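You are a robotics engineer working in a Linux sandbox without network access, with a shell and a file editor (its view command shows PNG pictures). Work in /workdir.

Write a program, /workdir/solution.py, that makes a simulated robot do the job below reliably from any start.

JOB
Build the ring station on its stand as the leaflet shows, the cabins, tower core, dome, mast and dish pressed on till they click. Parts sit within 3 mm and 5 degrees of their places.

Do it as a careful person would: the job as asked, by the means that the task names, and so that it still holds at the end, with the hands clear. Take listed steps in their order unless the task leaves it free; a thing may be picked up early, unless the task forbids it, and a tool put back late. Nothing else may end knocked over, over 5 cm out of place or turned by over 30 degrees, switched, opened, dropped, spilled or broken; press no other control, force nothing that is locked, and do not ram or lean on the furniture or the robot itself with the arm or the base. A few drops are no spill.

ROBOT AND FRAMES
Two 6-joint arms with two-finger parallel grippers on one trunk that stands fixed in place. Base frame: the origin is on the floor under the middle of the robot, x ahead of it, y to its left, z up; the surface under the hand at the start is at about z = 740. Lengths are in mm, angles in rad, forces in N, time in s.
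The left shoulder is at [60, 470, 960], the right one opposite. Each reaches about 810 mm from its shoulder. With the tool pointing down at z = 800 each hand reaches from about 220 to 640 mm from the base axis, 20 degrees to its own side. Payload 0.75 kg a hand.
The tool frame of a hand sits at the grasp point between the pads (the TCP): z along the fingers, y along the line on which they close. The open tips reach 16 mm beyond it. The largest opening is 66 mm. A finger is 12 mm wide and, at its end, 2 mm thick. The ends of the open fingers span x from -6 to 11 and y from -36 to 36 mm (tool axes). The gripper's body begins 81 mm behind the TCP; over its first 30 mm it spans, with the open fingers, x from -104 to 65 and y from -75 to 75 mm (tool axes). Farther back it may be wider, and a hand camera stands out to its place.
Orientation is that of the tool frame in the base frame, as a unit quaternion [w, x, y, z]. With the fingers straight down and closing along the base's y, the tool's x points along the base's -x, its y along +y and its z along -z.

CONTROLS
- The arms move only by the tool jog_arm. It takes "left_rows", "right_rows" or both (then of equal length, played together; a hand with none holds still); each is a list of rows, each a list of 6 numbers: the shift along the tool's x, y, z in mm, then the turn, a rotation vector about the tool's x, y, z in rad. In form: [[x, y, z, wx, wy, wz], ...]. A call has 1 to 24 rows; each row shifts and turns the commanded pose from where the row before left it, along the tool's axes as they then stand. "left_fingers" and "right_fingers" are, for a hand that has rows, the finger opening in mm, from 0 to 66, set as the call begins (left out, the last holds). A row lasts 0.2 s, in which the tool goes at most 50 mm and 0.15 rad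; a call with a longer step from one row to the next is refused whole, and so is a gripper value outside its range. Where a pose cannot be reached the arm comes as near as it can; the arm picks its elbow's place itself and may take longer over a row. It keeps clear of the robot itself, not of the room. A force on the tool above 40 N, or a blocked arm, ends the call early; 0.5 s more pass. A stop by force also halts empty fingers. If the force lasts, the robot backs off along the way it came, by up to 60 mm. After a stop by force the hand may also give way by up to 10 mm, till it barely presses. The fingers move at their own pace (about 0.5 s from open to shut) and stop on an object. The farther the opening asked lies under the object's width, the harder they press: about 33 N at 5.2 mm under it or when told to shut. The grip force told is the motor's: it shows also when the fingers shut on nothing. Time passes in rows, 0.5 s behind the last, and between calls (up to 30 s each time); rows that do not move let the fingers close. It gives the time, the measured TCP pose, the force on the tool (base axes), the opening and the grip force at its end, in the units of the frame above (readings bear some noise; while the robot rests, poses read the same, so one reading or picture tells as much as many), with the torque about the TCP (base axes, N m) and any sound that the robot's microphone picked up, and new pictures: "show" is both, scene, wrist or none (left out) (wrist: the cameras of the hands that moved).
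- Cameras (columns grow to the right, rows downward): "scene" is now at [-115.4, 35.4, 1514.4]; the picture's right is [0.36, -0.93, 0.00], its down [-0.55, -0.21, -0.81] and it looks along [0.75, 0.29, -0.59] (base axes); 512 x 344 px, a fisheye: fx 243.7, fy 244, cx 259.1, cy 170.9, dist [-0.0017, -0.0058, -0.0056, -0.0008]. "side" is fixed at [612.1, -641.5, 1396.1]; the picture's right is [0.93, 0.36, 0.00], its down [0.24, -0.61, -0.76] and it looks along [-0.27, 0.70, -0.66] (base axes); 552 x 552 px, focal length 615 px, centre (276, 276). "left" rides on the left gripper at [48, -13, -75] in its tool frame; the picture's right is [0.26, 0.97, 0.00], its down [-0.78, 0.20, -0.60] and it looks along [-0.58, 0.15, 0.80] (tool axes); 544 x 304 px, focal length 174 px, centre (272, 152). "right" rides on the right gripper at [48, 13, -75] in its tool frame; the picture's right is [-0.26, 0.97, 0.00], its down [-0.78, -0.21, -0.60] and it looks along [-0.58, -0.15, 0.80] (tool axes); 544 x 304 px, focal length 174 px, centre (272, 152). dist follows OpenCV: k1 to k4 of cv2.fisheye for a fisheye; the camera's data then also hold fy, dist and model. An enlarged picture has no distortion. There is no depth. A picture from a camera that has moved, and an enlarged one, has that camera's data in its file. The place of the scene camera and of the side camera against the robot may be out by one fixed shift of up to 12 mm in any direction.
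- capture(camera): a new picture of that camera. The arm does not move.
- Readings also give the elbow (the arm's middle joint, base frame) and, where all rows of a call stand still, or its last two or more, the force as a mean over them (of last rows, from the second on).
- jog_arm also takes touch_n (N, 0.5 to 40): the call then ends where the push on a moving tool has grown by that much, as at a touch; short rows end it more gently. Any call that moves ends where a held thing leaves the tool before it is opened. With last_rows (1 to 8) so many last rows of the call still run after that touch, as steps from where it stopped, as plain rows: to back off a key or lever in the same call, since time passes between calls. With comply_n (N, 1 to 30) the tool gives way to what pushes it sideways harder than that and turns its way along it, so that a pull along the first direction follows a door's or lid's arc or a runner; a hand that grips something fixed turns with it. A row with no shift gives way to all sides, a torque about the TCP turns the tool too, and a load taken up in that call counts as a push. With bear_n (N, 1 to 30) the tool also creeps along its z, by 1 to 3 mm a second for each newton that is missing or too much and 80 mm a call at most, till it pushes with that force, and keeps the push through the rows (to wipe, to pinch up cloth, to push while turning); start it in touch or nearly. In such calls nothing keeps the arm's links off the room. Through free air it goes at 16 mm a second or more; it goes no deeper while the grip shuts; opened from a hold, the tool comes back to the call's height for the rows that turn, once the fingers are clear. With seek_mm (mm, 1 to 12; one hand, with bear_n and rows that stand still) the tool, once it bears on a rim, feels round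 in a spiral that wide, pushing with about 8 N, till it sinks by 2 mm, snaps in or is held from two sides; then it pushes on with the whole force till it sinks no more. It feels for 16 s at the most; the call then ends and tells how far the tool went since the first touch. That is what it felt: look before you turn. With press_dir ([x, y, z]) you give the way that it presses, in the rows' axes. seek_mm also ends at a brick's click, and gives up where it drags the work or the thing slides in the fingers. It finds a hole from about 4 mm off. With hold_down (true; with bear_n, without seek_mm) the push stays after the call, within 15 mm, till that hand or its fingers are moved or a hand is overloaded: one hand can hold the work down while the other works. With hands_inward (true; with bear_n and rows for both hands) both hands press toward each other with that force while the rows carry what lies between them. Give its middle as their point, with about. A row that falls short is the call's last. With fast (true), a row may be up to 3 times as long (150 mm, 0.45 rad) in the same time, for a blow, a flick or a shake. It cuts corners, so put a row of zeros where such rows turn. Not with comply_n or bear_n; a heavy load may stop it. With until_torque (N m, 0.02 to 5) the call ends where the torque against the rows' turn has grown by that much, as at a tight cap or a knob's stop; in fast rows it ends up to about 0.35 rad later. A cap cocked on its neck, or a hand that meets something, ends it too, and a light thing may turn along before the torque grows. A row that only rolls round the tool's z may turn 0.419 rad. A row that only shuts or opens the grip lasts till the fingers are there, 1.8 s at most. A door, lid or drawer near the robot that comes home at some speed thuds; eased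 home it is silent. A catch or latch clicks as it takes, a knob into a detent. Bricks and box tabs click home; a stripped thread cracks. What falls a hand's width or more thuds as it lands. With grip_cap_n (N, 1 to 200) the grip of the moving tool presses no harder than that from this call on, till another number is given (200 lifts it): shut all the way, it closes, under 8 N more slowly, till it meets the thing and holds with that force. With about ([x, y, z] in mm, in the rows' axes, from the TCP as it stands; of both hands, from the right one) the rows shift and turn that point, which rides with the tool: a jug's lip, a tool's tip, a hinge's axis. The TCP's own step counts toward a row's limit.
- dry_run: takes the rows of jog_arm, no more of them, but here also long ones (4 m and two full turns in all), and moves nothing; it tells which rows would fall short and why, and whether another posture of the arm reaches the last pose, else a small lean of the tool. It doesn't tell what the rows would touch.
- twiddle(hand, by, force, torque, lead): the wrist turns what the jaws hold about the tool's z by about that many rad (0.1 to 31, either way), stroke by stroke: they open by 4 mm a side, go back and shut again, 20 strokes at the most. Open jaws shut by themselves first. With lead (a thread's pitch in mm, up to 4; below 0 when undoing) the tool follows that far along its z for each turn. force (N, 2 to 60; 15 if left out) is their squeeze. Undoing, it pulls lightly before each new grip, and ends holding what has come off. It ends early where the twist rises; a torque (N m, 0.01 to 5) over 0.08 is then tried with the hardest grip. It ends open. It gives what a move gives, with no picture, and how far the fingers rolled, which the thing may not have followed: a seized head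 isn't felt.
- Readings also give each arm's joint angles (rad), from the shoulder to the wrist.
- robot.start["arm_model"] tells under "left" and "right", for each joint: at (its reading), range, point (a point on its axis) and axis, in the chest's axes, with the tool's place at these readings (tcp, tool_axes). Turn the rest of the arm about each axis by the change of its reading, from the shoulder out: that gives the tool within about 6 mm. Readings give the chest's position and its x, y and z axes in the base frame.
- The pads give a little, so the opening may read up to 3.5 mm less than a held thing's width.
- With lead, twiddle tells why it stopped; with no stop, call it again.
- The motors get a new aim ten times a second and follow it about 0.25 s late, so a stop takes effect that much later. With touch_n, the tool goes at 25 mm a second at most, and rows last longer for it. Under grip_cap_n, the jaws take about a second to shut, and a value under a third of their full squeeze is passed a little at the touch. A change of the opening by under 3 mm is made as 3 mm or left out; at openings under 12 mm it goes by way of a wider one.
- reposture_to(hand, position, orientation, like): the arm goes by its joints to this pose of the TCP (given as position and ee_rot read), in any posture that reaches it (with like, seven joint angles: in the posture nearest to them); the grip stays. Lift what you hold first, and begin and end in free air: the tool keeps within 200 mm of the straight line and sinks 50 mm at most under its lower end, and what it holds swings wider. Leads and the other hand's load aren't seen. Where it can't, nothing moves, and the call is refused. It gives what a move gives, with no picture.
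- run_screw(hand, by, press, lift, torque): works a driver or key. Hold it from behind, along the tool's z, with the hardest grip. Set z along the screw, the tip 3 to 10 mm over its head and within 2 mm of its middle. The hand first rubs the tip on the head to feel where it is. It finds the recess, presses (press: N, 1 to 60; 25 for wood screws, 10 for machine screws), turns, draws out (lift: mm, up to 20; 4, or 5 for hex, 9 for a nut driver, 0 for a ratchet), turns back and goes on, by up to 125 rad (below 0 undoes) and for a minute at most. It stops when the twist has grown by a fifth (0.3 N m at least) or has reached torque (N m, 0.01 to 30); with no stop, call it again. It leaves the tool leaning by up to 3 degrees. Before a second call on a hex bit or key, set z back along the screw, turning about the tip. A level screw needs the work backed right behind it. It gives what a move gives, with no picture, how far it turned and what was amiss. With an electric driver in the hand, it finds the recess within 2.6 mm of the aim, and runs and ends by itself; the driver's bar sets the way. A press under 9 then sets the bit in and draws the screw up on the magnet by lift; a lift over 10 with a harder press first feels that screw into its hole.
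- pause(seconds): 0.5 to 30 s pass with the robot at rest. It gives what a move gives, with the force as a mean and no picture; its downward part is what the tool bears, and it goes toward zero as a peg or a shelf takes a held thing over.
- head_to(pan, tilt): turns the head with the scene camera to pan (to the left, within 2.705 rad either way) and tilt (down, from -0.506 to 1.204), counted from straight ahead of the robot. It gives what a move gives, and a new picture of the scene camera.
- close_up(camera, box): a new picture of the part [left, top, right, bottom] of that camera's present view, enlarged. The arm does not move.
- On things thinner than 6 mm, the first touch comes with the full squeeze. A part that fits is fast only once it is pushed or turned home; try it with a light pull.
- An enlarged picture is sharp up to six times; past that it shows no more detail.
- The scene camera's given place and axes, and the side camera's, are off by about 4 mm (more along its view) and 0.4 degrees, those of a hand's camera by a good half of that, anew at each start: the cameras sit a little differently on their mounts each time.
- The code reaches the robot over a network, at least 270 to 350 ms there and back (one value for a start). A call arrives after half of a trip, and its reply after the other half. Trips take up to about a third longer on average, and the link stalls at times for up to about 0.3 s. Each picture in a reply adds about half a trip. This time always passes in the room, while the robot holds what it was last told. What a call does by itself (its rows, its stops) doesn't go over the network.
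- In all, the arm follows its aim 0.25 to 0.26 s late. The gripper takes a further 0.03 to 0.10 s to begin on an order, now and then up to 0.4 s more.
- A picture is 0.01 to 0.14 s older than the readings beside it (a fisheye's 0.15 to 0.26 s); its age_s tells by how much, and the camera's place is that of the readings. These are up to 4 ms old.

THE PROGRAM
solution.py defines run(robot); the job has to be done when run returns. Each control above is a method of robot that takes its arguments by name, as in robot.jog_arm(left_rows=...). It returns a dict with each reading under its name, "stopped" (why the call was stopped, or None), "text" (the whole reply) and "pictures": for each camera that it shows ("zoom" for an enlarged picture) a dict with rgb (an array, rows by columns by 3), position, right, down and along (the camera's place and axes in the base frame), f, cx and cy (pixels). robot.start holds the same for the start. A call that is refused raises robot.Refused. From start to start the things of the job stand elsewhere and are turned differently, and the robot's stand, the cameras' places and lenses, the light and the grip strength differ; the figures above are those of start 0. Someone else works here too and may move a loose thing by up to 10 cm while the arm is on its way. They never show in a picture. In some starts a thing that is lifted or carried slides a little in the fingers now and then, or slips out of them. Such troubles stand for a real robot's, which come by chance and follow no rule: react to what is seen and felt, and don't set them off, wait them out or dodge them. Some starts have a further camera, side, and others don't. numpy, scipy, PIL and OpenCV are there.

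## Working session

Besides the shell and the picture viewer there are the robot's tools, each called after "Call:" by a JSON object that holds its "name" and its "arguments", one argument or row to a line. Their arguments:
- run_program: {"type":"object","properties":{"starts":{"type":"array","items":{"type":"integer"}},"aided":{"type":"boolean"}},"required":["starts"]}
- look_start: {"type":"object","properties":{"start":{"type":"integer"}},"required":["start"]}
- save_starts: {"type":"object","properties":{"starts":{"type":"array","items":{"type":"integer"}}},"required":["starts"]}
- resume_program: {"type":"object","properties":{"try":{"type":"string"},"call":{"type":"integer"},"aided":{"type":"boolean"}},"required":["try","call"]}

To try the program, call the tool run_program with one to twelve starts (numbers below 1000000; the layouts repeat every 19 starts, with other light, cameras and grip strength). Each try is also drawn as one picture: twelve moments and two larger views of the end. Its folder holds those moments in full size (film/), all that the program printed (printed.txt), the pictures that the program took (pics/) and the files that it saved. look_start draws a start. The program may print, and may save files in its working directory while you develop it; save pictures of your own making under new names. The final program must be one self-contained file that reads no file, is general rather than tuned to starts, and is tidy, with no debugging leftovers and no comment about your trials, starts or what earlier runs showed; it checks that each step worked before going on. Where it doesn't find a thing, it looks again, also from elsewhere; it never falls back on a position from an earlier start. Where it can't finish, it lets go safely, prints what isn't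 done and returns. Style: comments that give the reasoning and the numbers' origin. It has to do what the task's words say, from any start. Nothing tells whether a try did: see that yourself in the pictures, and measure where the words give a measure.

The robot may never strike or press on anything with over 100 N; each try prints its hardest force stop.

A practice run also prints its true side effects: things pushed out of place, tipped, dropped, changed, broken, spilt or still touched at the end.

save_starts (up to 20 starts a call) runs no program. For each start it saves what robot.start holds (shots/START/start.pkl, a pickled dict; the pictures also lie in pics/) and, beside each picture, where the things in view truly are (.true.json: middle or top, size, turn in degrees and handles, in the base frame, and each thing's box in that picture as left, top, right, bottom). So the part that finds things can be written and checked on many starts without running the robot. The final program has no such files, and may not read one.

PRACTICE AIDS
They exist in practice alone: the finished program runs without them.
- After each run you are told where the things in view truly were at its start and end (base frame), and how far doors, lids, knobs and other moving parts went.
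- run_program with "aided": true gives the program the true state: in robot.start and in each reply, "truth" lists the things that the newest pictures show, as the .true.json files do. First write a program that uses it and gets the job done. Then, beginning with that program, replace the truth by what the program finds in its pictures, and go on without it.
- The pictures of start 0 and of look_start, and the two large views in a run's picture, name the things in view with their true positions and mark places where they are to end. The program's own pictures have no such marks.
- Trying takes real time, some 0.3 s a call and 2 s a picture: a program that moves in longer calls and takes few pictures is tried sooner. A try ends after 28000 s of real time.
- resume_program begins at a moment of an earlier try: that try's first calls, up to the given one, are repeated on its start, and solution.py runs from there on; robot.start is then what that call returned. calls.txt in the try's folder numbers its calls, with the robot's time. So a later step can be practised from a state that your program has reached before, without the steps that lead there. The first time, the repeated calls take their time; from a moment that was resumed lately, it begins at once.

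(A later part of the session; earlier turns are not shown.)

```bash
cd /workdir; cat src/d_arm.py
```

```text
from c_vis import *

# ---------------------------------------------------------------------------------------------
# The arms
# ---------------------------------------------------------------------------------------------

# Link lengths and joint ranges as robot.start["arm_model"] gives them. The upper arm is cranked.
UPPER, CRANK, FORE, HAND = np.hypot(300, 60), np.arctan2(60, 300), 300., 199.7
LOW = np.array([-3.05, -1.81, .2, -3.05, .1, -3.05])       # the wrist's pitch stays off its dead point at 0
HIGH = np.array([3.05, 1.22, 3.1, 3.05, 2.19, 3.05])
STRETCH = 594.      # farthest from the shoulder that the wrist is sent; the arm is straight at 606
DOWN = pose(np.diag([-1., 1., -1.]))
TIP = np.array([3.65, 0., 15.6])       # the middle of the fingers' ends in the tool's frame
# The plate that carries both arms ends at this x and z. Balls (tool frame, radius) that cover the hand keep off it.
PLATE = (210., 900.)
HULL = np.array([(0, 45, -96, 48), (0, -45, -96, 48), (-80, 0, -110, 42), (50, 0, -86, 36), (0, 0, -160, 55), (0, 0, -210, 55)], float)
# Each joint's stiffness (N m / rad), from the force that is read when the command lies beyond a hard stop,
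# and the scatter (rad) with which it lands when it is sent somewhere.
STIFFNESS = np.array([70., 270., 250., 90., 125., 12.])
LANDING = np.array([.8, 1.2, 1.5, 1.4, 1.7, 2.]) * 1e-3
JOINT_SETS = [[j for j in range(6) if k >> j & 1] for k in range(1, 64)]


def spin(a, i, j):
    """Rotation matrices for an array of angles, turning axis i toward axis j."""
    R = np.tile(EYE, np.shape(a) + (1, 1))
    R[..., i, i] = R[..., j, j] = np.cos(a)
    R[..., j, i] = np.sin(a)
    R[..., i, j] = -np.sin(a)
    return R


class Trouble(Exception):
    """A step didn't go as planned; the caller looks again and tries anew."""


class Arm:
    """One arm with its hand and camera.

    The motors' readings are off by a fixed angle in each joint, which calibration finds. Poses
    here are true ones; q and aim are the joint angles as read and as last commanded."""

    def __init__(self, robot, name):
        self.robot, self.name = robot, name
        self.side = 1 if name == 'right' else -1
        self.shoulder = np.array([60., -470. * self.side, 960.])
        self.offset, self.reach, self.extra_lag = np.zeros(6), np.zeros(3), np.zeros((2, 6))
        self.clicks = self.pops = 0
        self.note(robot.start)
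        self.aim = self.q
        self.lens = View(robot.start['pictures'][name])
        self.eye_read = inv(self.forward(self.q)) @ self.lens.camera
        self.eye = self.eye_read
        self.parked, self.calibrated, self.held = False, False, None

    def forward(self, q):
        s = self.side
        A = spin(s * q[0], 0, 1)
        F = A @ spin(q[1] + q[2], 2, 0)
        R = F @ spin(s * q[3], 0, 1) @ spin(q[4], 2, 0) @ spin(s * q[5], 0, 1)
        return pose(R, self.shoulder + UPPER * (A @ spin(q[1] + CRANK, 2, 0))[:, 2] + FORE * F[:, 2] + HAND * R[:, 2])

    def inverse(self, T):
        """The joint angles, elbow up, for a pose or an array of poses; stretched out where too far."""
        s = self.side
        w = T[..., :3, 3] - HAND * T[..., :3, 2] - self.shoulder
        d = norm(w, axis=-1)
        yaw = np.arctan2(w[..., 1], w[..., 0])
        bend = np.arccos(np.clip((d * d - UPPER ** 2 - FORE ** 2) / (2 * UPPER * FORE), -1, 1))
        lean = np.arccos(w[..., 2] / d) - np.arctan2(FORE * np.sin(bend), UPPER + FORE * np.cos(bend))
        M = spin(-lean - bend, 2, 0) @ spin(-yaw, 0, 1) @ T[..., :3, :3]
        return np.stack([s * yaw, lean - CRANK, bend + CRANK, s * np.arctan2(M[..., 1, 2], M[..., 0, 2]),
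                         np.arccos(np.clip(M[..., 2, 2], -1, 1)), s * np.arctan2(M[..., 2, 1], -M[..., 2, 0])], -1)

    def tool(self, q=None):
        return self.forward((self.q if q is None else q) + self.offset) @ shift(*self.reach)

    def joints_for(self, T):
        return self.inverse(T @ shift(*-self.reach)) - self.offset

    def plate_gap(self, T, q):
        """The room between the robot's own plate and the hand or the forearm."""
        def gap(x, z, radius):
            return np.hypot(np.maximum(x - PLATE[0], 0), np.maximum(z - PLATE[1], 0)) - radius
        x, z = (T[..., k, :3] @ HULL[:, :3].T + T[..., k, 3:] for k in (0, 2))
        pitch, back = q[..., 1:2] + q[..., 2:3], np.array([70., 140.])
        forearm = gap(x[..., -1:] - back * np.sin(pitch) * np.cos(q[..., :1]), z[..., -1:] - back * np.cos(pitch), 40)
        return np.minimum(gap(x, z, HULL[:, 3]).min(-1), forearm.min(-1))

    def strain(self, T):
        """How awkward poses are for this arm: 0 when easy, infinite when out of reach."""
        q = self.joints_for(T)
        bend = q[..., 2] - CRANK - .015
        d = np.sqrt(UPPER ** 2 + FORE ** 2 + 2 * UPPER * FORE * np.cos(np.maximum(bend, 0)))
        room = (np.minimum(q - LOW, HIGH - q) * (1, 1.8, 1, 1, 1, 1)).min(-1)       # the shoulder needs the least spare
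        room = np.minimum(room, self.plate_gap(T, q) / 120)
        cost = (np.maximum(d - 555, 0) / 25) ** 2 + (np.maximum(.35 - room, 0) / .15) ** 2 + .3 * q[..., 3] ** 2
        return np.where((d < STRETCH) & (room > .08) & (np.abs(q[..., 3]) < 2), cost, np.inf)

    def within_reach(self, T):
        """T, or where that would overstretch the arm, T leaning toward the shoulder and at last drawn there."""
        for _ in range(15):
            w = T[:3, 3] - HAND * T[:3, 2] - self.shoulder
            if norm(w) < STRETCH:
                return T
            T = pose(turn(.02 * np.cross(T[:3, 2], unit(w))) @ T[:3, :3], T[:3, 3])
        w = T[:3, 3] - HAND * T[:3, 2] - self.shoulder
        return shift(*-unit(w) * max(0, norm(w) - STRETCH)) @ T

    def jacobian(self, point):
        """How a point of the tool moves and how the tool turns (base axes) with each joint."""
        T = self.tool()
        return np.array([np.r_[carry(U, point) - carry(T, point), turn_of(U @ inv(T))]
                         for U in (self.tool(self.q + d) for d in np.eye(6) * 1e-4)]).T * 1e4

    def miss(self, T, point):
        """What the point (tool frame) and the tool's orientation lack of T, in base axes."""
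        now = self.tool()
        return np.r_[carry(T, point) - carry(now, point), turn_of(T @ inv(now))]

    def note(self, reply):
        """Takes in a reply's readings. The joints are told to 1 mrad; the position sharpens them."""
        q = np.array(reply[self.name + '_joint angles'])[[0, 1, 3, 4, 5, 6]]
        p = self.forward(q)[:3, 3]
        J = np.array([self.forward(q + d)[:3, 3] - p for d in np.eye(6) * 1e-4]).T * 1e4
        self.q = q + J.T @ np.linalg.solve(J @ J.T + 1e4 * EYE, reply[self.name + '_position'] - p)
        self.opening = reply[self.name + '_opening']
        self.force = np.array(reply[self.name + '_wrist_force'])
        self.reply = reply
        self.listen(reply)

    def listen(self, reply):
        for line in reply['text'].split('\n'):
            if line.startswith('heard'):
                self.clicks += line.count('snap') + line.count('click')
                self.pops += line.count('pop')

    def check(self):
        if self.reply['stopped']:
            self.aim = self.q       # a stop sets the command to the measured pose
            raise Trouble(self.reply['stopped'])

    def jog(self, rows, opening=None):
        args = {self.name + '_rows': [[float(x) for x in row] for row in rows]}
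        if opening is not None:
            args[self.name + '_fingers'] = float(np.clip(opening, 0, 66))
        self.note(self.robot.jog_arm(show='none', **args))
        self.check()

    def command(self, aim):
        """An absolute move. Unlike a jog it leaves no drift in the command, so the fine work is done by it."""
        T = self.forward(aim)
        x, y, z, w = Rotation.from_matrix(T[:3, :3]).as_quat().tolist()
        try:
            self.note(self.robot.reposture_to(hand=self.name, position=T[:3, 3].tolist(), orientation=[w, x, y, z],
                                              like=np.insert(aim, 2, 0).tolist()))
        except self.robot.Refused as refusal:
            raise Trouble(f'a move was refused ({refusal})')
        self.aim = aim
        self.check()

    def grip(self, opening):
        self.jog([[0] * 6] * 2, opening)

    def lag(self, q):
        """Friction and weight leave each joint off its command: by the first row when it last moved
        down its scale, by the second when up. Measured in free air; the shoulder's grows with reach."""
        r = UPPER * np.sin(q[1] + CRANK) + FORE * np.sin(q[1] + q[2])
        return np.array([[2.6, .074 * r, 11, 1.7, 5.5, 2.5], [-2.6, .027 * (r - 285), 1, -1.7, -.5, -3]]) * 1e-3 + self.extra_lag

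    def lead(self, q, aim, goal):
        """The command that takes the joints from q, held by aim, to goal.

        A joint that is to stay is commanded well inside its friction, where the scatter can't move it."""
        most, least = self.lag(goal)
        inside = np.minimum(2 * LANDING, (most - least) / 2)
        stay = np.clip(aim, q - most + inside, q - least - inside)
        return np.where(np.abs(goal - q) > 2e-5, goal - np.where(goal > q, least, most), stay)

    def follow(self, stops, pace=40., opening=None):
        """Runs through the joint angles in stops at pace mm a row, easing in and out."""
        aims, q = [self.aim], self.q
        for stop in stops:
            aims += [self.lead(q, aims[-1], q + (stop - q) * .1)]
            aims += [self.lead(q + (stop - q) * .1, aims[-1], stop)]
            q = stop
        fine = np.concatenate([np.linspace(a, b, 10, endpoint=False) for a, b in zip(aims, aims[1:])] + [aims[-1:]])
        poses = [self.forward(q) for q in fine]
        steps = np.array([apart(A, B) for A, B in zip(poses, poses[1:])])
        run = np.r_[0, np.cumsum(np.maximum(norm(steps[:, :3], axis=1) / pace, norm(steps[:, 3:], axis=1) / .13))]
        n = int(run[-1] + 1)
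        shares = np.minimum(np.minimum(np.arange(1, n + 3), np.arange(n + 2, 0, -1)), 2.5) if n > 3 else np.ones(n)
        at = np.r_[0, np.cumsum(shares)] / shares.sum() * run[-1]
        path = np.array([np.interp(at, run, column) for column in fine.T]).T
        rows = [apart(self.forward(a), self.forward(b)) for a, b in zip(path, path[1:])]
        for first in range(0, len(rows), 24):
            self.jog(rows[first:first + 24], opening)
        self.aim = path[-1]
        if norm(self.tool()[:3, 3] - self.tool(stops[-1])[:3, 3]) > 30:
            self.aim = self.q
            raise Trouble(f'the {self.name} arm fell short')

    def line(self, T, pace=15., opening=None):
        """A straight move."""
        A = self.tool()
        d = apart(A, T)
        n = int(norm(d[:3]) / 15) + 1
        self.follow([self.joints_for(nudge(A, d * (k + 1) / n)) for k in range(n)], pace, opening)

    def rise(self, mm, pace=15.):
        self.line(self.within_reach(shift(0, 0, mm) @ self.tool()), pace)

    def step(self, T, point, within, free=True):
        """One correction toward T by the readings; within scales the six parts of the miss.

        Every joint that moves lands a little off, so it uses the set of joints that promises the least
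        remaining error. In free air, where they land also improves the model of their lag."""
        e, J = self.miss(T, point) / within, self.jacobian(point) / np.array(within)[:, None]
        least, move = e @ e, None
        for chosen in JOINT_SETS:
            dq = np.zeros(6)
            dq[chosen] = np.linalg.solve(J[:, chosen].T @ J[:, chosen] + np.eye(len(chosen)) * 300, J[:, chosen].T @ e)
            left = ((J @ dq - e) ** 2).sum() + ((J * LANDING * (dq != 0)) ** 2).sum() / 2
            if left < least:
                least, move = left, dq
        if move is None:
            return False
        before = self.q
        self.command(self.lead(self.q, self.aim, self.q + move))
        for j in np.nonzero((self.q - before) * np.sign(move) > LANDING / 2)[0] if free else ():
            way = int(move[j] > 0)
            self.extra_lag[way, j] += .25 * np.clip((self.q - self.aim - self.lag(self.q)[way])[j], -.006, .006)
        return True

    def settle(self, T, point, within, tries=4):
        for _ in range(tries):
            if norm(self.miss(T, point) / within) < 1 or not self.step(T, point, within):
                return

    def bear(self, T, point, force):
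        """Presses that point of the tool, held up at T, on what is under it with a force (N, base axes).

        A command that merely lay deeper would also shove sideways, by about 0.7 of the push, since the joints
        give unequally. So each joint is commanded on by just its own torque over its stiffness."""
        q, J = self.joints_for(T), self.jacobian(point)
        lag, sinking = self.lag(q), np.linalg.solve(J, (0, 0, -1, 0, 0, 0))
        trail = lag.mean(0) + np.clip(sinking / 5e-4, -1, 1) * (lag[1] - lag[0]) / 2
        self.command(q - trail + J[:3].T @ force / 1000 / STIFFNESS)

    def picture(self, box):
        """That part of the hand camera's view, enlarged."""
        reply = self.robot.close_up(camera=self.name, box=[float(x) for x in box])
        self.listen(reply)
        view = View(reply['pictures']['zoom'])
        view.q = self.inverse(view.camera @ inv(self.eye_read))
        view.tool = self.tool(view.q)
        return view.variant(view.tool @ self.eye, [(fingers(self.opening), view.tool)])

    def look(self, points, border=1.25):
        """An enlarged picture that takes in these points."""
        size = np.array([self.lens.w, self.lens.h], float)
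        uv = np.clip(self.lens.pixel(carry(inv(self.tool() @ self.eye), points)), 0, size)
        half = size / 2 * np.clip((np.ptp(uv, axis=0) * border / size).max(), 1 / 6, 1)
        middle = np.clip((uv.min(0) + uv.max(0)) / 2, half, size - half)
        return self.picture(np.r_[middle - half, middle + half])

    def find_eye(self):
        """The camera sits some mm off its nominal place; the open fingertips in its picture tell how."""
        tips = [TIP + (0, y, z) for y in (-42, 42) for z in (0, -20)]
        view = self.look(carry(self.tool(), tips)).variant(self.eye_read)
        view.cover, shape, T = view.cover[:0], fingers(self.opening), pose()
        for _ in range(3):
            fit = Fit(shape, [view], pose(), doubt(pose(), 3, .02), T)
            T = fit.T
        if fit.match < .6:
            raise Trouble('the fingertips are not clear in the picture')
        self.eye = inv(T) @ self.eye_read
```

```bash
cd /workdir; cat src/f_plan.py
```

```text
from e_scene import *

# ---------------------------------------------------------------------------------------------
# Planning: which hand takes which part how, so that it can also put it in its place
# ---------------------------------------------------------------------------------------------

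# The hand in the tool's frame. A finger's sections: z, x from and to, y from and to (outward from its pad).
FINGER = np.array([[-81, -19, 19, 8, 28], [-58, -19, 25, 8, 29], [-48, -19, 23, 8, 29], [-37, -19.5, 19.5, 4.9, 24.2],
                   [15.6, -2, 9, 0, 2.6]])
# Its body, wrist, camera housing and camera, each as its least and its greatest corner.
BOXES = np.array([[(-36, -75, -111), (36, 75, -81)], [(-42, -50, -230), (42, 50, -111)],
                  [(-106, -24, -135), (-36, 24, -88)], [(36, -27, -105), (66, 27, -68)]], float)
CORNERS = np.array([[(b[i, 0], b[j, 1], b[k, 2]) for i in (0, 1) for j in (0, 1) for k in (0, 1)] for b in BOXES]).reshape(-1, 3)
BODY_ROOM = 5.      # the body keeps this much more room than the fingertips, being farther from where the camera aims
PLAY = 4.           # room between each open finger and the part as the hand comes down
RELEASE = 3.        # and as it lets go
SIGHT = unit(TIP - (48, 0, -75))        # from the hand's camera to its fingertips


def hand_gap(P, narrow, wide):
    """About how far the nearest of the points (tool frame) is from the hand, while it opens from narrow to wide."""
    gap = 50.
    x, y, z = P[(np.abs(P[:, 0]) < 50) & (P[:, 2] > -81) & (P[:, 2] < 60)].T
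    if len(x):
        x0, x1, y0, y1 = (np.interp(z, FINGER[:, 0], FINGER[:, k]) for k in range(1, 5))
        gap = np.max([x0 - x, x - x1, y0 + narrow / 2 - np.abs(y), np.abs(y) - y1 - wide / 2, z - 15.6], 0).min()
    P = P[P[:, 2] < -30]
    for low, high in BOXES if len(P) else ():
        gap = min(gap, np.maximum(low - P, P - high).max(1).min() - BODY_ROOM)
    return gap


def tightness(gap, least=-1.):
    return np.inf if gap < least else max(0, 2.5 - gap) ** 2 / 2


class Space:
    """Everything that a hand or a carried part could run into, as points."""

    def __init__(self, scene, *without):
        self.scene = scene
        things = [scene.stand, scene.leaflet] + scene.trays + scene.loose + scene.built
        if scene.missing(KINDS['panel']):       # a panel that was overlooked would be the worst thing to run into
            things += [Thing(KINDS['panel'], H) for H in scene.holders()] * (scene.due() is not KINDS['panel'])
        P = np.concatenate([t.points() for t in things if t and t not in without])
        self.P = P[P[:, 2] > TABLE + TRAY_FLOOR + 1.5]
        self.tree, self.from_above = cKDTree(self.P), cKDTree(self.P[:, :2])
        self.coarse = self.P[np.unique(np.round(self.P / 8), axis=0, return_index=True)[1]]

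    def gap(self, T, narrow, wide, fine=True):
        """The room round a hand at T: to things, and to the table or tray under it."""
        near = self.P[np.abs(self.P - T[:3, 3]).max(1) < 70] if fine else self.P[:0]
        gap = hand_gap(carry(inv(T), np.r_[near, self.coarse]), narrow, wide)
        tips = carry(T, [(x, y, 15.6) for x in (-2, 9) for y in (-wide / 2 - 2, wide / 2 + 2)])
        body = carry(T, CORNERS)
        return min(gap, (tips[:, 2] - self.scene.floor(tips)).min() + 1.5, body[:, 2].min() - TABLE - TRAY_FLOOR - BODY_ROOM)

    def part_gap(self, kind, T):
        return self.tree.query(carry(T, kind.skin[::5]), distance_upper_bound=40)[0].min()

    def crowding(self, kind, T):
        """What it costs to lower a part to T and lift it again. The ring overhangs, so the room counts as seen from above."""
        return 2 * tightness(self.from_above.query(carry(T, kind.skin[::5])[:, :2], distance_upper_bound=40)[0].min() / 7, 1)

    def cost(self, T, width, opening, least, way_out):
        """What it costs to have the hand come down to T and go up again, open round a part.

        Under the ring it comes in along its fingers and leaves by way_out, and must not have the ring between them."""
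        gap, steps = np.inf, np.outer((0, 12, 35), UP)
        if way_out.any():
            width, steps = 0, [*np.outer((0, 20, 45, 75), -T[:3, 2]), 10 * UP + way_out / 2, 10 * UP + way_out, 35 * UP + way_out]
        for step in steps:
            gap = min(gap, self.gap(shift(*step) @ T, width + 1, opening))
            if gap < least:
                break
        return tightness(gap, least)


class Grasp:
    """G is the tool's pose in the part's frame.

    A skewed grasp comes in turned by skew, and the closing fingers swing the part round to match."""

    def __init__(self, G, width, cost, middle=None, skew=np.eye(4), play=PLAY):
        self.G, self.width, self.cost, self.middle = G, width, cost, middle
        self.skew, self.opening = skew, min(width + 2 * play, 66)

    def varied(self, R, yaw, roll, lift, play):
        """For a part that lies as R says: skewed, less deep, or with the fingers opened less."""
        up = R[2, :3]
        skew = pose(turn(yaw * up) @ turn(roll * np.cross(self.G[:3, 1], up)), self.middle) @ shift(*-self.middle)
        new = Grasp(self.G, self.width, self.cost + 2 + 10 * yaw ** 2 + 40 * roll ** 2 + (lift > 0) + (play < PLAY),
                    self.middle, skew, play + 12 * abs(yaw) + 4 * abs(roll))
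        tips = [(x, side * (new.opening / 2 + 2.4), 15.6) for x in (-1.1, 8.4) for side in (1, -1)]
        new.G = shift(*up * max(lift, 1.2 - carry(R @ skew @ self.G, tips)[:, 2].min())) @ self.G
        return new


def leaning(pinch, down, leans):
    """The tool's poses for a pinch, either way round, as it leans about the closing line from pointing down."""
    middle, line, _, depth, _ = pinch
    for y in (np.array(line, float), -np.array(line, float)):
        z = unit(down - (down @ y) * y)
        for lean in leans:
            yield lean, pose(np.c_[np.cross(y, z), y, z], middle) @ about_y(lean) @ shift(*depth * UP - TIP)


def spares(kind, G, width):
    """Whether the hand at G keeps clear of the part that it is to take."""
    return hand_gap(carry(inv(G), kind.skin), width + 2 * PLAY, 66) > 0


@lru_cache(None)
def grasps(kind, rest):
    """The ways to hold a part that lies so, by the pinches that are level."""
    R, out = kind.rests[rest], []
    up = R[2, :3]
    for pinch in (p for p in kind.pinches if abs(up @ p[1]) < .2):
        middle, _, width, depth, cost = pinch
        for lean, G in leaning(pinch, -up, rad(np.arange(-91, 92, 7))):
            # The fingertips' lower corner stays a millimetre above the floor.
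            lift = max(0, 1.2 - carry(R @ G, [(-1.1, 0, 15.6), (8.4, 0, 15.6)])[:, 2].min())
            G = shift(*lift * up) @ G
            if carry(R @ G, CORNERS)[:, 2].min() > BODY_ROOM + 2 and lift < depth - .3 and spares(kind, G, width):
                out.append(Grasp(G, width, cost + (lean / .8) ** 2 + 2 * (lift / depth) ** 2, np.array(middle, float)))
    return out


@lru_cache(None)
def all_grasps(kind):
    """For a part that lies anyhow: each pinch from every side."""
    return [Grasp(G, p[2], p[4] + 1) for p in kind.pinches for _, G in leaning(p, np.roll(p[1], 1), rad(np.arange(0, 360, 12))) if spares(kind, G, p[2])]


@lru_cache(None)
def awkward_grasps(kind, rest, changes, free):
    """Grasps for a part that is hemmed in or barely in reach, with so many changes each. Only a free part can swing."""
    R, out = kind.rests[rest], []
    upright = abs(R[2, 2]) > .99
    yaws = (0, -.3, .3, -.6, .6) if free and not (kind.symmetry == ROUND and upright) else (0,)
    plain = sorted(grasps(kind, rest), key=lambda g: g.cost)[:120 // changes ** 2]
    for yaw, roll, lift, play in product(yaws, (0, -.12, .12, -.22, .22) if free else (0,), (0, 3.5), (PLAY, 2)):
        if (yaw != 0) + (roll != 0) + (lift != 0) + (play != PLAY) == changes:
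            out += [g.varied(R, yaw, roll, lift, play) for g in plain]
    # A round part on its side has to be gripped beyond its axis.
    least = 1.2 if kind.symmetry == ROUND and not upright else -1
    return [g for g in out if (g.middle - carry(g.G, TIP)) @ R[2, :3] > least]


@lru_cache(None)
def presses(kind):
    """The ways to set the fingertips on top of a part, by their ends or, leaning, by their lower corners."""
    (height, opening), out = kind.top, []
    for lean in rad(np.arange(-48, 49, 8)):
        G = shift(0, 0, height) @ DOWN @ about_y(lean) @ shift(*np.sign(lean) * np.array([4., 0, 0]) - TIP)
        if hand_gap(carry(inv(shift(0, 0, 2) @ G), kind.skin), opening, opening) > 0:
            out.append(Grasp(G, opening, 4 * lean * lean))
    return out


def on_edge(kind, grasp):
    """The least tilted pose in which a hand with that grasp can set a part on the table, so that it tips onto its underside.

    Up to 73 degrees its weight lies on that side. A part held off its middle would swing meanwhile."""
    G = grasp.G
    if norm(np.cross(carry(G, TIP) - kind.middle, G[:3, 1])) < 10 or abs(G[2, 1]) > .9:
        for tilt in rad([0, 25, -25, 45, -45, 55, -55, 65, -65, 73, -73]):
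            T = pose(turn(tilt * unit(np.cross(G[:3, 2], UP) if abs(G[2, 1]) > .9 else G[:3, 1]))) @ shift(*-kind.middle)
            T = shift(0, 0, -carry(T, kind.skin)[:, 2].min()) @ T
            if carry(T @ G, CORNERS)[:, 2].min() > BODY_ROOM + TRAY_FLOOR + 2:
                return T


class Choices:
    """One hand's poses for each grasp (rows) of a part at each of some poses (columns), with their costs.

    Reach is costed for all at once. Room is slow to reckon, so it is added only where a plan would use it."""

    def __init__(self, arm, space, grasps, poses, least=-1., above=0., picking=False, way_out=np.zeros(3)):
        self.space, self.grasps, self.poses, self.least, self.way_out = space, grasps, poses, least, way_out
        self.arm, self.openings = arm, [g.opening if picking else g.width + 2 * RELEASE for g in grasps]
        self.tools = poses @ np.reshape([g.skew @ g.G if picking else g.G for g in grasps], (-1, 1, 4, 4))
        strain = np.maximum(arm.strain(self.tools), arm.strain(shift(0, 0, above) @ self.tools)) if above else arm.strain(self.tools)
        # The camera judges distance least well, so it should look down on the part rather than across.
        lean, slant = (np.arccos(np.clip(-self.tools[..., 2, :3] @ line, -1, 1)) for line in (UP, SIGHT))
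        self.costs = strain + .5 * lean ** 2 + (2.5 if above else .7) * slant ** 2
        if picking:      # a hand that is already over the part had better not turn far
            near = norm(arm.tool()[:3, 3] - poses[0][:3, 3]) < 200
            self.costs += (1.5 if near else .1) * np.abs(arm.joints_for(self.tools) - arm.q)[..., 3:].max(-1)
        self.known = np.zeros(self.costs.shape, bool)

    def shun_long_ways(self):
        """For a hand that holds the part already: every further swing is a chance to lose it."""
        if self.arm.held:
            self.costs += 3 * np.abs(self.arm.joints_for(self.tools) - self.arm.q).max(-1)
        return self

    def confirm(self, b, k):
        """True if that cost was final already."""
        if self.known[b, k]:
            return True
        self.known[b, k] = True
        self.costs[b, k] += self.space.cost(self.tools[b, k], self.grasps[b].width, self.openings[b], self.least, self.way_out)
        return False

    def best(self):
        """The final cost and the column of each grasp's best pose."""
        for b, row in enumerate(self.costs):
            while np.isfinite(row.min()) and not self.confirm(b, row.argmin()):
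                pass
        return self.costs.min(1), self.costs.argmin(1)

    def winner(self, own):
        """The least cost of all, with each grasp's own added, and its row and column."""
        while self.costs.size:
            total = self.costs + np.reshape(own, (-1, 1))
            b, k = np.unravel_index(total.argmin(), total.shape)
            if np.isinf(total[b, k]) or self.confirm(b, k):
                return total[b, k], b, k
        return np.inf, 0, 0


class Plan:
    """arm takes thing, which lies at source, by grasp and brings it to target: into its place, or else onto the table."""

    def __init__(self, cost, arm, thing, grasp, source, target, place):
        self.cost, self.arm, self.thing, self.grasp = cost, arm, thing, grasp
        self.source, self.target, self.place = source, target, place

    @property
    def tool(self):
        """The hand's pose for taking the thing."""
        return self.source @ self.grasp.skew @ self.grasp.G


def cheapest(plans):
    return min((p for p in plans if p and np.isfinite(p.cost)), key=lambda p: p.cost, default=None)


# The rests that a part may be set down in, with their costs, if not only its first. A round part on its side may roll.
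RELAY_RESTS = {'core': {1: 0, 0: 2}, 'panel': {1: 0}, 'cabin': {0: 0, 1: 2}}


class Planner:
    def __init__(self, scene, arms):
        self.scene, self.arms = scene, arms
        self.least = -1.        # the least room round the fingers as they come down on a part
        self.blocked = []       # spots where a part could not be set down

    def picks(self, arm, thing, space):
        """The grasps by which that hand can take the thing, with their costs and the thing's pose for each."""
        rest, poses = thing.kind.lying(thing.T)
        free, out = thing.place is None and not thing.fallen and self.scene.holder_of(thing.kind, thing.T) is None, []
        if norm(thing.centre - arm.shoulder) > STRETCH + HAND + 50:
            return out
        for changes, enough in ((0, 6), (1, 12), (2, 0)):
            options = awkward_grasps(thing.kind, rest, changes, free) if changes else grasps(thing.kind, rest)
            if thing.fallen and not changes:
                options, poses = options + all_grasps(thing.kind), thing.T @ thing.kind.spins
            costs, columns = Choices(arm, space, options, poses, self.least, picking=True, way_out=self.scene.way_out(thing)).best()
            out += [(c + g.cost + thing.failures(arm, g), g, poses[k]) for c, g, k in zip(costs, options, columns) if np.isfinite(c)]
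            out.sort(key=lambda pick: pick[0])
            if out and out[0][0] < enough:
                break
        return out

    def fittings(self, arm, kind, options, places, space):
        poses = np.concatenate([self.scene.stand.T @ place @ kind.spins for place in places])
        return Choices(arm, space, options, poses, least=.5, above=30)

    def direct(self, thing, arms, held=None, instead_of=None):
        """The best way to take the thing and fit it in one go: into an open place, or into that of another part."""
        space, plans = Space(self.scene, thing, instead_of), []
        places = [instead_of.place] if instead_of else self.scene.open_places(thing.kind)
        for arm in arms:
            picks = held or self.picks(arm, thing, space)
            ends = self.fittings(arm, thing.kind, [p[1] for p in picks], places, space).shun_long_ways()
            cost, b, k = ends.winner([p[0] for p in picks])
            if np.isfinite(cost):
                plans.append(Plan(cost, arm, thing, *picks[b][1:], ends.poses[k], places[k // thing.kind.symmetry]))
        return cheapest(plans)

    def spots(self, thing, rest, space):
        """Poses on bare table or tray where a part might be set down. One that is not due keeps away from those that are."""
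        shunned, out = [t.centre[:2] for t in self.scene.loose if t.kind is self.scene.due() is not thing.kind], []
        for spot in product(np.arange(310, 610, 20), np.arange(-480, 391, 20)):
            if self.scene.inland(spot) > 25 and space.from_above.query(spot)[0] > 16 and all(norm(p - spot) > 110 for p in shunned) \
                    and all(norm(p - spot) > 50 for p in self.blocked):
                T = shift(*spot, self.scene.floor((*spot, 0)))
                out += [T @ about_z(k * PI / 12) @ thing.kind.rests[rest] for k in range(24)]
        return np.reshape(out, (-1, 4, 4))

    def relay_cost(self, thing):
        """Setting a part down and taking it anew; dearer each time, so that it doesn't go on for ever."""
        return 5. + 4 * thing.relays

    def by_relay(self, thing, arms, held=None):
        """The first half of the best way that sets the thing down once, for the other hand or another grasp."""
        kind, space, best = thing.kind, Space(self.scene, thing), None
        firsts = [(arm, held or self.picks(arm, thing, space)[:40]) for arm in arms]
        for rest, extra in RELAY_RESTS.get(kind.name, {0: 0}).items():
            spots, extra = self.spots(thing, rest, space), extra + self.relay_cost(thing)
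            same = kind.symmetry if abs(kind.rests[rest][2, 2]) > .99 else 1
            halves = [[], []]
            for arm, picks in firsts:
                if picks and len(spots):
                    choices = Choices(arm, space, [p[1] for p in picks], spots, 1.).shun_long_ways()
                    halves[0].append((choices, np.array([p[0] for p in picks]), picks))
            for arm in self.arms if halves[0] else ():
                options = grasps(kind, rest)
                costs = self.fittings(arm, kind, options, self.scene.open_places(kind), space).best()[0] + [g.cost for g in options]
                keep = [b for b in np.argsort(costs)[:25] if np.isfinite(costs[b])]
                if keep:
                    halves[1].append((Choices(arm, space, [options[b] for b in keep], spots, 1.), costs[keep], None))
            if not all(halves):
                continue
            crowding = np.full(len(spots) // same, np.nan)
            members = np.arange(len(spots)).reshape(-1, same, 24 // same).transpose(0, 2, 1).reshape(-1, same)
            for _ in range(1500):
                totals = [np.array([(c.costs + own[:, None]).min(0) for c, own, _ in half]) for half in halves]
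                total = extra + sum(t.min(0)[members].min(1) for t in totals) + np.nan_to_num(crowding, nan=0, posinf=np.inf)
                n = total.argmin()
                if not total[n] < (best.cost if best else np.inf):
                    break
                if np.isnan(crowding[n]):
                    for m in np.argsort(total)[:40]:
                        crowding[m] = space.crowding(kind, spots[members[m, 0]])
                    continue
                chosen = []
                for half, t in zip(halves, totals):
                    h, i = np.unravel_index(t[:, members[n]].argmin(), (len(half), same))
                    choices, own, picks = half[h]
                    chosen.append((choices, (choices.costs[:, members[n, i]] + own).argmin(), members[n, i], picks))
                if all([choices.confirm(b, k) for choices, b, k, _ in chosen]):
                    choices, b, k, picks = chosen[0]
                    best = Plan(total[n], choices.arm, thing, picks[b][1], picks[b][2], spots[k], None)
                    break
        return best

    def by_stand(self, things):
        """With no room on the table within both hands' reach, the stand can serve: a part that doesn't click moves
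        on from an easy place to the hard one, and leaves its own to one of the things."""
        plans = []
        for old in self.scene.built:
            plan = old.kind is things[0].kind and not old.kind.clicks and self.direct(old, self.arms)
            after = plan and cheapest(self.direct(t, self.arms, instead_of=old) for t in things)
            if after:
                plan.cost += after.cost + self.relay_cost(old) + 5
                plans.append(plan)
        return cheapest(plans)

    def by_clearing(self, things):
        """Sets down elsewhere a neighbour that keeps the hands from one of the things."""
        def open_to_hands(thing, *without):
            return any(p[0] < 8 for arm in self.arms for p in self.picks(arm, thing, Space(self.scene, thing, *without)))
        for thing in (t for t in things if not t.fallen and not open_to_hands(t)):
            for other in sorted(self.scene.loose, key=lambda t: norm(t.centre - thing.centre))[1:4]:
                plan = other.kind is not thing.kind and other.relays < 2 and open_to_hands(thing, other) and self.by_relay(other, self.arms)
                if plan:
                    return plan

    def aside(self, thing, arms, held=None, right_it=False):
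        """Sets the thing down wherever there is room, away from where it lay and the nearer the middle the better.

        To right it, the hand takes it leaning far to one side and sets it on its edge leaning far to the other."""
        kind, space, plans = thing.kind, Space(self.scene, thing), []
        rest = 0 if right_it else 1 if kind.name == 'panel' else kind.lying(thing.T)[0]
        spots = self.spots(thing, rest, space)
        middles = spots[:, :3, :3] @ kind.middle + spots[:, :3, 3]
        extra = norm(middles - (380, 0, TABLE), axis=1) / 100 + 9 * (norm(middles - thing.centre, axis=1) < 60) + 30
        extra += [space.crowding(kind, T) for T in spots]
        for arm in arms:
            picks = [(*p, on_edge(kind, p[1]) if right_it else kind.rests[rest]) for p in held or self.picks(arm, thing, space)]
            picks = [(cost, g, source, inv(kind.rests[rest]) @ T) for cost, g, source, T in picks if T is not None][:40 if right_it else 10]
            choices = Choices(arm, space, [Grasp(tilt @ g.G, 60 if right_it else g.width, 0) for _, g, _, tilt in picks], spots, 1.)
            choices.shun_long_ways().costs += extra
            cost, b, k = choices.winner([p[0] for p in picks])
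            if np.isfinite(cost):
                plans.append(Plan(cost, arm, thing, *picks[b][1:3], spots[k] @ picks[b][3], None))
        return cheapest(plans)

    def last_resort(self, thing, arms, held=None):
        """Rights a part that lies the wrong way up, or else sets it aside."""
        wrong = thing.T[2, 2] < .4 and thing.kind.name in ('segment', 'deck', 'dome', 'dish')
        return wrong and self.aside(thing, arms, held, True) or self.aside(thing, arms, held)

    def move(self, thing, arm):
        """That hand's best move with the thing."""
        best = self.direct(thing, [arm]) if thing.kind is self.scene.due() else None
        if thing.place is None and (best is None or best.cost > self.relay_cost(thing) + 4):
            best = cheapest([best, self.by_relay(thing, [arm])]) or self.last_resort(thing, [arm])
        return best

    def plan(self, things):
        """The best next move toward fitting one of the things, or None. The roundabout ways are tried only if need be."""
        if not things:
            return None
        best = cheapest(self.direct(t, self.arms) for t in things)
        for thing in sorted(things, key=lambda t: len(t.failed)):
            if best is None or best.place is not None and best.cost > self.relay_cost(thing) + 4:
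                best = cheapest([best, self.by_relay(thing, self.arms)])
        if best is None or best.cost > 14:
            best = cheapest([best, self.by_stand(things)])
        return best or self.by_clearing(things) or cheapest(self.last_resort(t, self.arms) for t in things)

    def onward(self, arm, hopeful=True):
        """How to go on with a part in the hand, as it sits there: into its place, or else down somewhere.

        If it has slid too far for that, it is set down as if it had not, and the table pushes it straight."""
        held, thing = arm.held, arm.held.thing
        now = Grasp(inv(held.P), held.width, 0)
        best = hopeful and thing.kind is self.scene.due() and self.direct(thing, [arm], [(0, now, None)])
        for way in (self.by_relay, self.last_resort):
            for grasp in (now, held.grasp):
                best = best or way(thing, [arm], [(0, grasp, None)])
        return best or Plan(0, arm, thing, held.grasp, None, held.source, None)

    def pressing(self, thing):
        """A hand and its pose for pressing on a part that stands on its pegs."""
        space, options = Space(self.scene, thing), presses(thing.kind)
        # On a panel's thin top both fingertips have to stand crosswise, or they slide off.
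        poses = np.array([thing.T @ about_z(k * PI / 12) for k in ((5, 6, 7, 17, 18, 19) if thing.kind.name == 'panel' else range(24))])
        winners = [Choices(arm, space, options, poses, .5, 30).winner([g.cost for g in options]) for arm in self.arms]
        return cheapest(Plan(cost, arm, thing, options[b], None, poses[k], thing.place) for arm, (cost, b, k) in zip(self.arms, winners))
```

```bash
cd /workdir; sed -n 295,320p src/h_build.py; cat src/b_models.py; cat dev/devrun.py; cat lg.py
```

```text
        def seat():
            return shift(*offset) @ stand @ place @ inv(held.P)
        self.come_down(arm, shift(0, 0, kind.entry + 8) @ seat())
        for height in (4, 3, 3, 3):
            arm.settle(shift(0, 0, kind.entry + height) @ seat(), held.P[:3, 3], within, 3)
            if arm.miss(shift(0, 0, kind.entry + height) @ seat(), held.P[:3, 3])[2] < -5:
                held.balked = True
                raise Trouble(f'the {kind.name} meets something above its place')
            view = arm.look(np.r_[carry(arm.tool() @ held.P, kind.skin), ball(carry(stand @ place, kind.entry * UP), 30)], 1.15)
            before = held.P
            self.see_held(arm, view)
            if differ(before, held.P, 4, 5):        # too much to be put right this close to the station
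                raise Trouble(f'the {kind.name} has slid in the fingers')
            seen = self.see_station(view, rough, 1.2, .7, insist=True)
            stand = stand if seen is None else seen
            miss = arm.miss(shift(0, 0, kind.entry + height) @ seat(), held.P[:3, 3])
            say('miss', miss * DEGREES)    #DEBUG
            if norm(miss[:2]) < 1.5 and norm(miss[3:5]) < .03:
                break
        arm.settle(shift(0, 0, kind.entry + 2.5) @ seat(), held.P[:3, 3], within, 4)
        say('lined up', arm.miss(shift(0, 0, kind.entry + 2.5) @ seat(), held.P[:3, 3]) * DEGREES)    #DEBUG
        return seat()

    def lower(self, arm, seat, heights, forces):
        """Steps down through these heights over the seat. Where the part sticks it is pushed; False if it stays stuck."""
from a_geo import *

# ---------------------------------------------------------------------------------------------
# The things of the job, and the fingers
# ---------------------------------------------------------------------------------------------

# A colour as log(red / blue) and log(green / sqrt(red blue)), which shade leaves alone, and how far
# each may stray with the light and the camera's cast.
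GREY, WHITE, ORANGE, BLUE, RED, YELLOW, NAVY, SLATE = range(1, 9)
TINTS = {GREY: (-.1, 0, .27, .12), WHITE: (0, 0, .25, .12), ORANGE: (1.55, .1, .7, .22), BLUE: (-1.35, 0, .6, .25),
         RED: (1.2, -.5, .8, .3), YELLOW: (1.5, .52, .75, .22), NAVY: (-.6, -.17, .6, .14), SLATE: (-.42, .04, .25, .12)}

# The things' sizes (mm) are measured from enlarged pictures of them.


def stand_shape():
    """A round foot, a hub with its centre peg, four arms with two pegs each, and the two panel slots."""
    top, under, half, hub = 48, 40.45, 8, 22
    root, neck = np.sqrt(hub ** 2 - half ** 2), 68.15
    arm = prism([(root, -half), (neck, -half), (neck, half), (root, half)], under, top)
    arm = arm.without(lambda m: (m[:, 0] > neck - .01) | (m[:, 0] < root + .01) & (np.abs(m[:, 1]) < half - .01))
    pad = prism([(neck, -22.75), (90.3, -22.75), (90.3, 22.75), (neck, 22.75), (neck, half), (neck, -half)], 40.5, top)
    pad = pad.without(lambda m: (m[:, 0] < neck + .01) & (np.abs(m[:, 1]) < half - .01))
    peg = lathe([(2.45, top), (2.45, 65.8), (1.25, 67)], 16)
    arm = arm + pad + peg.at(shift(80, 12, 0)) + peg.at(shift(80, -12, 0))
    slot = block(34.1, 61.85, -5.85, 5.85, top, 60) + mark(rectangle(37.3, 58.7, -2.6, 2.6, 60))
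    return (join(arm.at(about_z(k * PI / 2)) for k in range(4)) + slot + slot.at(about_z(PI))
            + lathe([(hub, under), (hub, top)], 64).without(lambda m: np.abs(m[:, :2]).min(1) < half)
            + lathe([(4.93, top), (4.93, 60.8), (3.73, 62)], 24) + lathe([(60, 0), (60, 9)], 64))


def segment_shape():
    """A quarter of the ring, with a hole at either end and four windows. Its origin is on the 80 mm circle."""
    n, top = 20, 9.5
    a = np.linspace(-.7575, .7575, n + 1)
    rim = np.c_[np.cos(a), np.sin(a)]
    cap = [t for k in range(n) for t in ((k, k + 1, 2 * n - k), (k, 2 * n - k, 2 * n + 1 - k))]
    shape = prism(np.r_[89.1 * rim, 72.2 * rim[::-1]], 0, top, cap)
    for y in (48.08, -48.08):
        shape += mark(circle(2.7, top, 20) + (65.2, y, 0)) + mark(circle(2.7, 0, 20) + (65.2, y, 0), -UP)
    shape += join(mark(rectangle(77.4, 84.2, -5.4, 5.4, top)).at(about_z(k * 16.7 / 80)) for k in (-1.5, -.5, .5, 1.5))
    return shape.at(shift(-80, 0, 0))


def cabin_shape():
    """A brick with three windows a side and eight studs."""
    windows = join(wall_mark(x - 3, x + 3, 8.3, 13.2, y) for x in (-12, 0, 12) for y in (9.95, -9.95))
    stud = lathe([(2.4, 17.55), (2.4, 19.2)], 12)
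    return block(-20.75, 20.75, -9.85, 9.85, 0, 17.55) + windows + join(stud.at(shift(x, y, 0)) for x in (-12, -4, 4, 12) for y in (-4, 4))


def core_shape():
    grooves = [p for z in (10.5, 33.5) for p in ((14, z - 2.5), (13, z - 1.5), (13, z + 1.5), (14, z + 2.5))]
    return lathe([(14, 0), *grooves, (14, 44), (4.93, 44), (4.93, 61.8), (3.73, 63)], 32) + mark(circle(6.2, 0), -UP)


def dome_shape():
    cap = [(17 * np.cos(a), 10 + 14 * np.sin(a)) for a in np.linspace(0, 1.38, 9)]
    return lathe([(17, 0), *cap], 36, range(1, 10)) + mark(circle(3.2, 23.5, 20)) + mark(circle(6.2, 0), -UP)


def panel_shape():
    """A plate with eight cells on a white ground on either face, and its tab."""
    plate = block(-16, 16, -1.5, 1.5, 20, 76)
    for y in (1.6, -1.6):
        plate += wall_mark(-15.2, 15.2, 20.9, 75.3, y)
        plate += join(wall_mark(x - 6.6, x + 6.6, z - 6.1, z + 6.1, y) for x in (-7.175, 7.175) for z in (27.66, 41.32, 54.98, 68.64))
    return plate.painted(NAVY) + block(-10, 10, -1.5, 1.5, 0, 20).painted(GREY)


def tray_shape(x, y):
    """A floor 5 mm thick, x and y to either side of its middle, inside a low rim."""
    wall, top = 2.7, 8.8
    outer = block(-x, x, -y, y, 0, top)
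    body = join([block(-x, x, -y, y, 0, 5), block(-x, wall - x, -y, y, 0, top), block(x - wall, x, -y, y, 0, top),
                 block(-x, x, -y, wall - y, 0, top), block(-x, x, y - wall, y, 0, top)])
    inner = join(mark(rectangle(wall - x, x - wall, wall - y, y - wall, z)) for z in (5.05, top))
    return Shape(outer.ends, outer.normals, outer.sharp, body.tris) + inner


def tower_tray_shape():
    """The tray with its pegs for the deck, the dome and the dish, the mast's socket and the panels' holders."""
    pegs = join(lathe([(r, 5), (r, top)], 16).at(shift(x, y, 0)) for x, y, r, top in ((26, 50.5, 4.7, 14.5), (-69, 56, 4.7, 13.5), (-69, -57, 2.3, 11)))
    holders = join(block(89.5, 104.5, y - 15.6, y + 15.6, 5, 17.5) for y in (45, -45))
    return tray_shape(130, 99.5) + pegs + block(-92, -76, -8, 8, 5, 17) + holders


def leaflet_shape():
    """A board that leans back by 30 degrees; two of its printed frames tell its front."""
    frames = [mark([(-.1, y0, 8.3), (-.1, y1, 8.3), (-.1, y1, 96), (-.1, y0, 96)], (-1, 0, 0)) for y0, y1 in ((-203.7, -52.5), (100.3, 203.7))]
    return (block(0, 4, -212, 212, 0, 310) + join(frames)).at(about_y(.524))


SHAPES = {
    'stand': stand_shape().painted(GREY),
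    'ring_tray': tray_shape(140, 119.5).painted(SLATE),
    'tower_tray': tower_tray_shape().painted(SLATE),
    'leaflet': leaflet_shape(),
    'segment': segment_shape().painted(WHITE),
    'cabin': cabin_shape().painted(ORANGE),
    'core': core_shape().painted(GREY),
    'deck': (lathe([(24, 0), (25, 1), (25, 8), (22, 10)], 48, (1, 3)) + mark(circle(6.2, 10)) + mark(circle(6.2, 0), -UP)).painted(BLUE),
    'dome': dome_shape().painted(WHITE),
    'mast': lathe([(1.5, 0), (2.4, .9), (2.4, 9), (7, 9), (7, 11), (4.8, 13), (4.8, 31), (3.8, 35), (2.4, 35), (2.4, 41.1), (1.5, 42)],
                  24, (6,)).painted(RED),
    'dish': lathe([(7, 0), (7, 7), (18, 14), (18, 18), (16.7, 18), (2, 11), (1.3, 11), (1.3, 17)], 36, (5, 6)).painted(YELLOW),
    'panel': panel_shape()}
# The head camera resolves about a millimetre, so studs and grooves only blur its matches.
SKETCHES = dict(SHAPES,
                ring_tray=SHAPES['ring_tray'].without(lambda m: (np.abs(m[:, :2]) < (139, 119)).all(1)),
                tower_tray=SHAPES['tower_tray'].without(lambda m: (np.abs(np.abs(m[:, :2]) - (127.3, 96.8)) < .01).any(1)),
                cabin=SHAPES['cabin'].without(lambda m: (m[:, 2] > 17) & (np.abs(m[:, :2]) < (18, 8)).all(1)),
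                core=(lathe([(14, 0), (14, 44), (4.9, 44), (4.9, 63)], 32) + mark(circle(6.2, 0), -UP)).painted(GREY),
                mast=lathe([(2.4, 0), (2.4, 9), (7, 9), (4.8, 13), (4.8, 34), (2.4, 35), (2.4, 42)], 16, range(7)).painted(RED))


def fingers(opening):
    """The two fingers in the tool's frame; only their tapering ends have edges to be fitted."""
    out = Shape()
    for side in (1, -1):
        def section(x0, x1, y0, y1, z):
            return rectangle(x0, x1, *sorted((side * (y0 + opening / 2), side * (y1 + opening / 2))), z)
        knee = section(-19.5, 19.3, 4.9, 24.2, -37)
        end = loft([knee, section(-1.1, 8.4, 0, 2.4, 15.6)], ()).without(lambda m: m[:, 2] < -36)
        end.sharp[:] = False
        root = loft([section(-19, 19, 8, 28, -81), section(-19, 25, 8, 29, -58), section(-17, 22.5, 8, 29, -48), knee], ())
        out = out + end + Shape(tris=root.tris)
    return out
"""dev only: runs the Builder with logging, overlays and checkpoints"""
from dv import *
import h_build, g_job, traceback, glob, copyreg
from h_build import *
from rec import Rec
class Stop(Exception): pass
Thing.fallen=False
copyreg.pickle(Kind,lambda k:(kind_of,(k.name,)))
def kind_of(n): return KINDS[n]
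def run(robot,stop=None,resume=None,hook=None,most=6,drops=None):
    R=Rec(robot);os.makedirs('dbg',exist_ok=True);Builder.MOST_TROUBLES=most
    def truth_note(word):
        tt=R.__dict__.get('last_truth');b=B[0] if B else None
        if not tt or b is None: return ()
        arm=[x for x in b.arms if x.held]
        if word in('held','lined up','relaxed') and arm: kind=arm[0].held.kind;c=carry(arm[0].tool()@arm[0].held.P,kind.middle)
        elif word=='placed' and b.scene.built: kind=b.scene.built[-1].kind;c=b.scene.built[-1].centre
        else: return ()
        same=[t for t in tt if NAME.get(t['name'])==kind.name];st=[t for t in tt if t['name']=='station stand']
        if not same or not st: return ()
        t=min(same,key=lambda t:norm(t['centre']-c));off=np.r_[st[0]['centre'][:2]-b.scene.stand.T[:2,3],0]
        return ('true',np.round(t['centre']-c-off,1),'t',t['tilt'])
    B=[]
    def say(*a,show=None,keep=None):
        if keep:
            vs,sc,pt=keep;vs=[v.variant() for v in vs];r,sc.robot=sc.robot,None
            for v in vs: v.kept={}
            pickle.dump((vs,sc,pt,R.__dict__.get('last_truth')),open('dbg/%04d_%s.pkl'%(R.n,a[0]),'wb'));sc.robot=r
        R.say(*a,*truth_note(a[0]))
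        if show:
            v,items=show
            cv2.imwrite('dbg/%04d_%s.jpg'%(R.n,a[0]),draw(v,items,2),[1,80])
            w=v.variant();w.kept={};w.cover=w.cover.astype(np.float32);pickle.dump((w,items),open('dbg/%04d_%s.pkl'%(R.n,a[0]),'wb')) if KEEP else None
    h_build.say=g_job.say=say
    def wire(b,r):
        b.robot=b.scene.robot=r
        for a in b.arms: a.robot=r;a.reply={k:v for k,v in a.reply.items() if k!='pictures'}
    def checkpoint(b,name):
        wire(b,None);pickle.dump(b,open('ck%d.pkl'%R.n,'wb'));wire(b,R);R.say('== checkpoint',name,len(b.scene.built),'cpu %.0f'%time.process_time())
        if stop and stop(b,name): raise Stop
    Builder.checkpoint=checkpoint
    if drops:
        # drops: kind -> list of distances from the stand's axis at which the fingers open in mid-carry
        jog0=Arm.jog
        def jog(arm,rows,opening=None):
            todo=arm.held and drops.get(arm.held.kind.name)
            if todo and opening is None:
                T=arm.tool();c=B[0].scene.stand.T[:2,3]
                for k,row in enumerate(rows):
                    T=nudge(T,np.array(row))
                    if norm(T[:2,3]-c)<todo[0] and T[2,3]>790:
                        todo.pop(0);R.say('DROP',arm.held.kind.name,T[:3,3],'r %.0f'%norm(T[:2,3]-c))
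                        if k>1: jog0(arm,rows[:k-1])
                        jog0(arm,rows[max(k-1,0):k+1],arm.opening+6);jog0(arm,[[0]*6]*3,0);arm.aim=arm.q
                        drops['last']=arm.held.kind.name
                        raise Trouble('injected drop')
            jog0(arm,rows,opening)
        Arm.jog=jog
        take0=Builder.take_stock
        def take(b):
            take0(b)
            if drops.get('last'):
                tt=R.r.capture(camera='scene').get('truth',[]);R.n+=1;c=b.scene.stand.T[:3,3]
                R.say('LANDED',[(np.round(t['centre']-c),round(norm((t['centre']-c)[:2])),t['tilt']) for t in tt if NAME.get(t['name'])==drops['last']]);drops['last']=None
        Builder.take_stock=take
    try:
        if resume:
            b=pickle.load(open(resume,'rb'));wire(b,R);R.n=int(resume.split('ck')[-1][:-4])
        else:
            b=Builder(R)
        B.append(b)
        if hook: hook(b,R)
        else: b.build();b.finish();print(b.undone());R.say('undone',b.undone())
    except Stop: pass
    except Exception: R.say(traceback.format_exc());print(traceback.format_exc()[-600:])
    import resource
    R.say('end cpu %.0f mem %.0f'%(time.process_time(),resource.getrusage(0).ru_maxrss/1024))
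KEEP=True
import sys,re
"""lg.py run from to [regex]"""
d,a,b=sys.argv[1],int(sys.argv[2]),int(sys.argv[3]);pat=sys.argv[4] if len(sys.argv)>4 else '.'
import glob
for l in open(glob.glob('/workdir/runs/'+d+'*')[0]+'/log.txt'):
    m=re.match(r'\s*([\d.]+) #(\d+) (.*)',l)
    if not m:
        if re.search(pat,l): print(l.rstrip()[:200])
        continue
    n,t=int(m[2]),m[3]
    if not a<=n<=b: continue
    if t.startswith('   >'):
        t=re.sub(r"\{.*\}","",t);t=re.sub(r"stops so far: \d+, the hardest at \d+ N( / )?","",t)
        if len(t.split())<=2: continue
    t=re.sub(r' +',' ',t).replace('[ ','[').replace(' ]',']');t=re.sub(r' sd \[.*','',t)
    if re.search(pat,t): print(n,t[:230])
```

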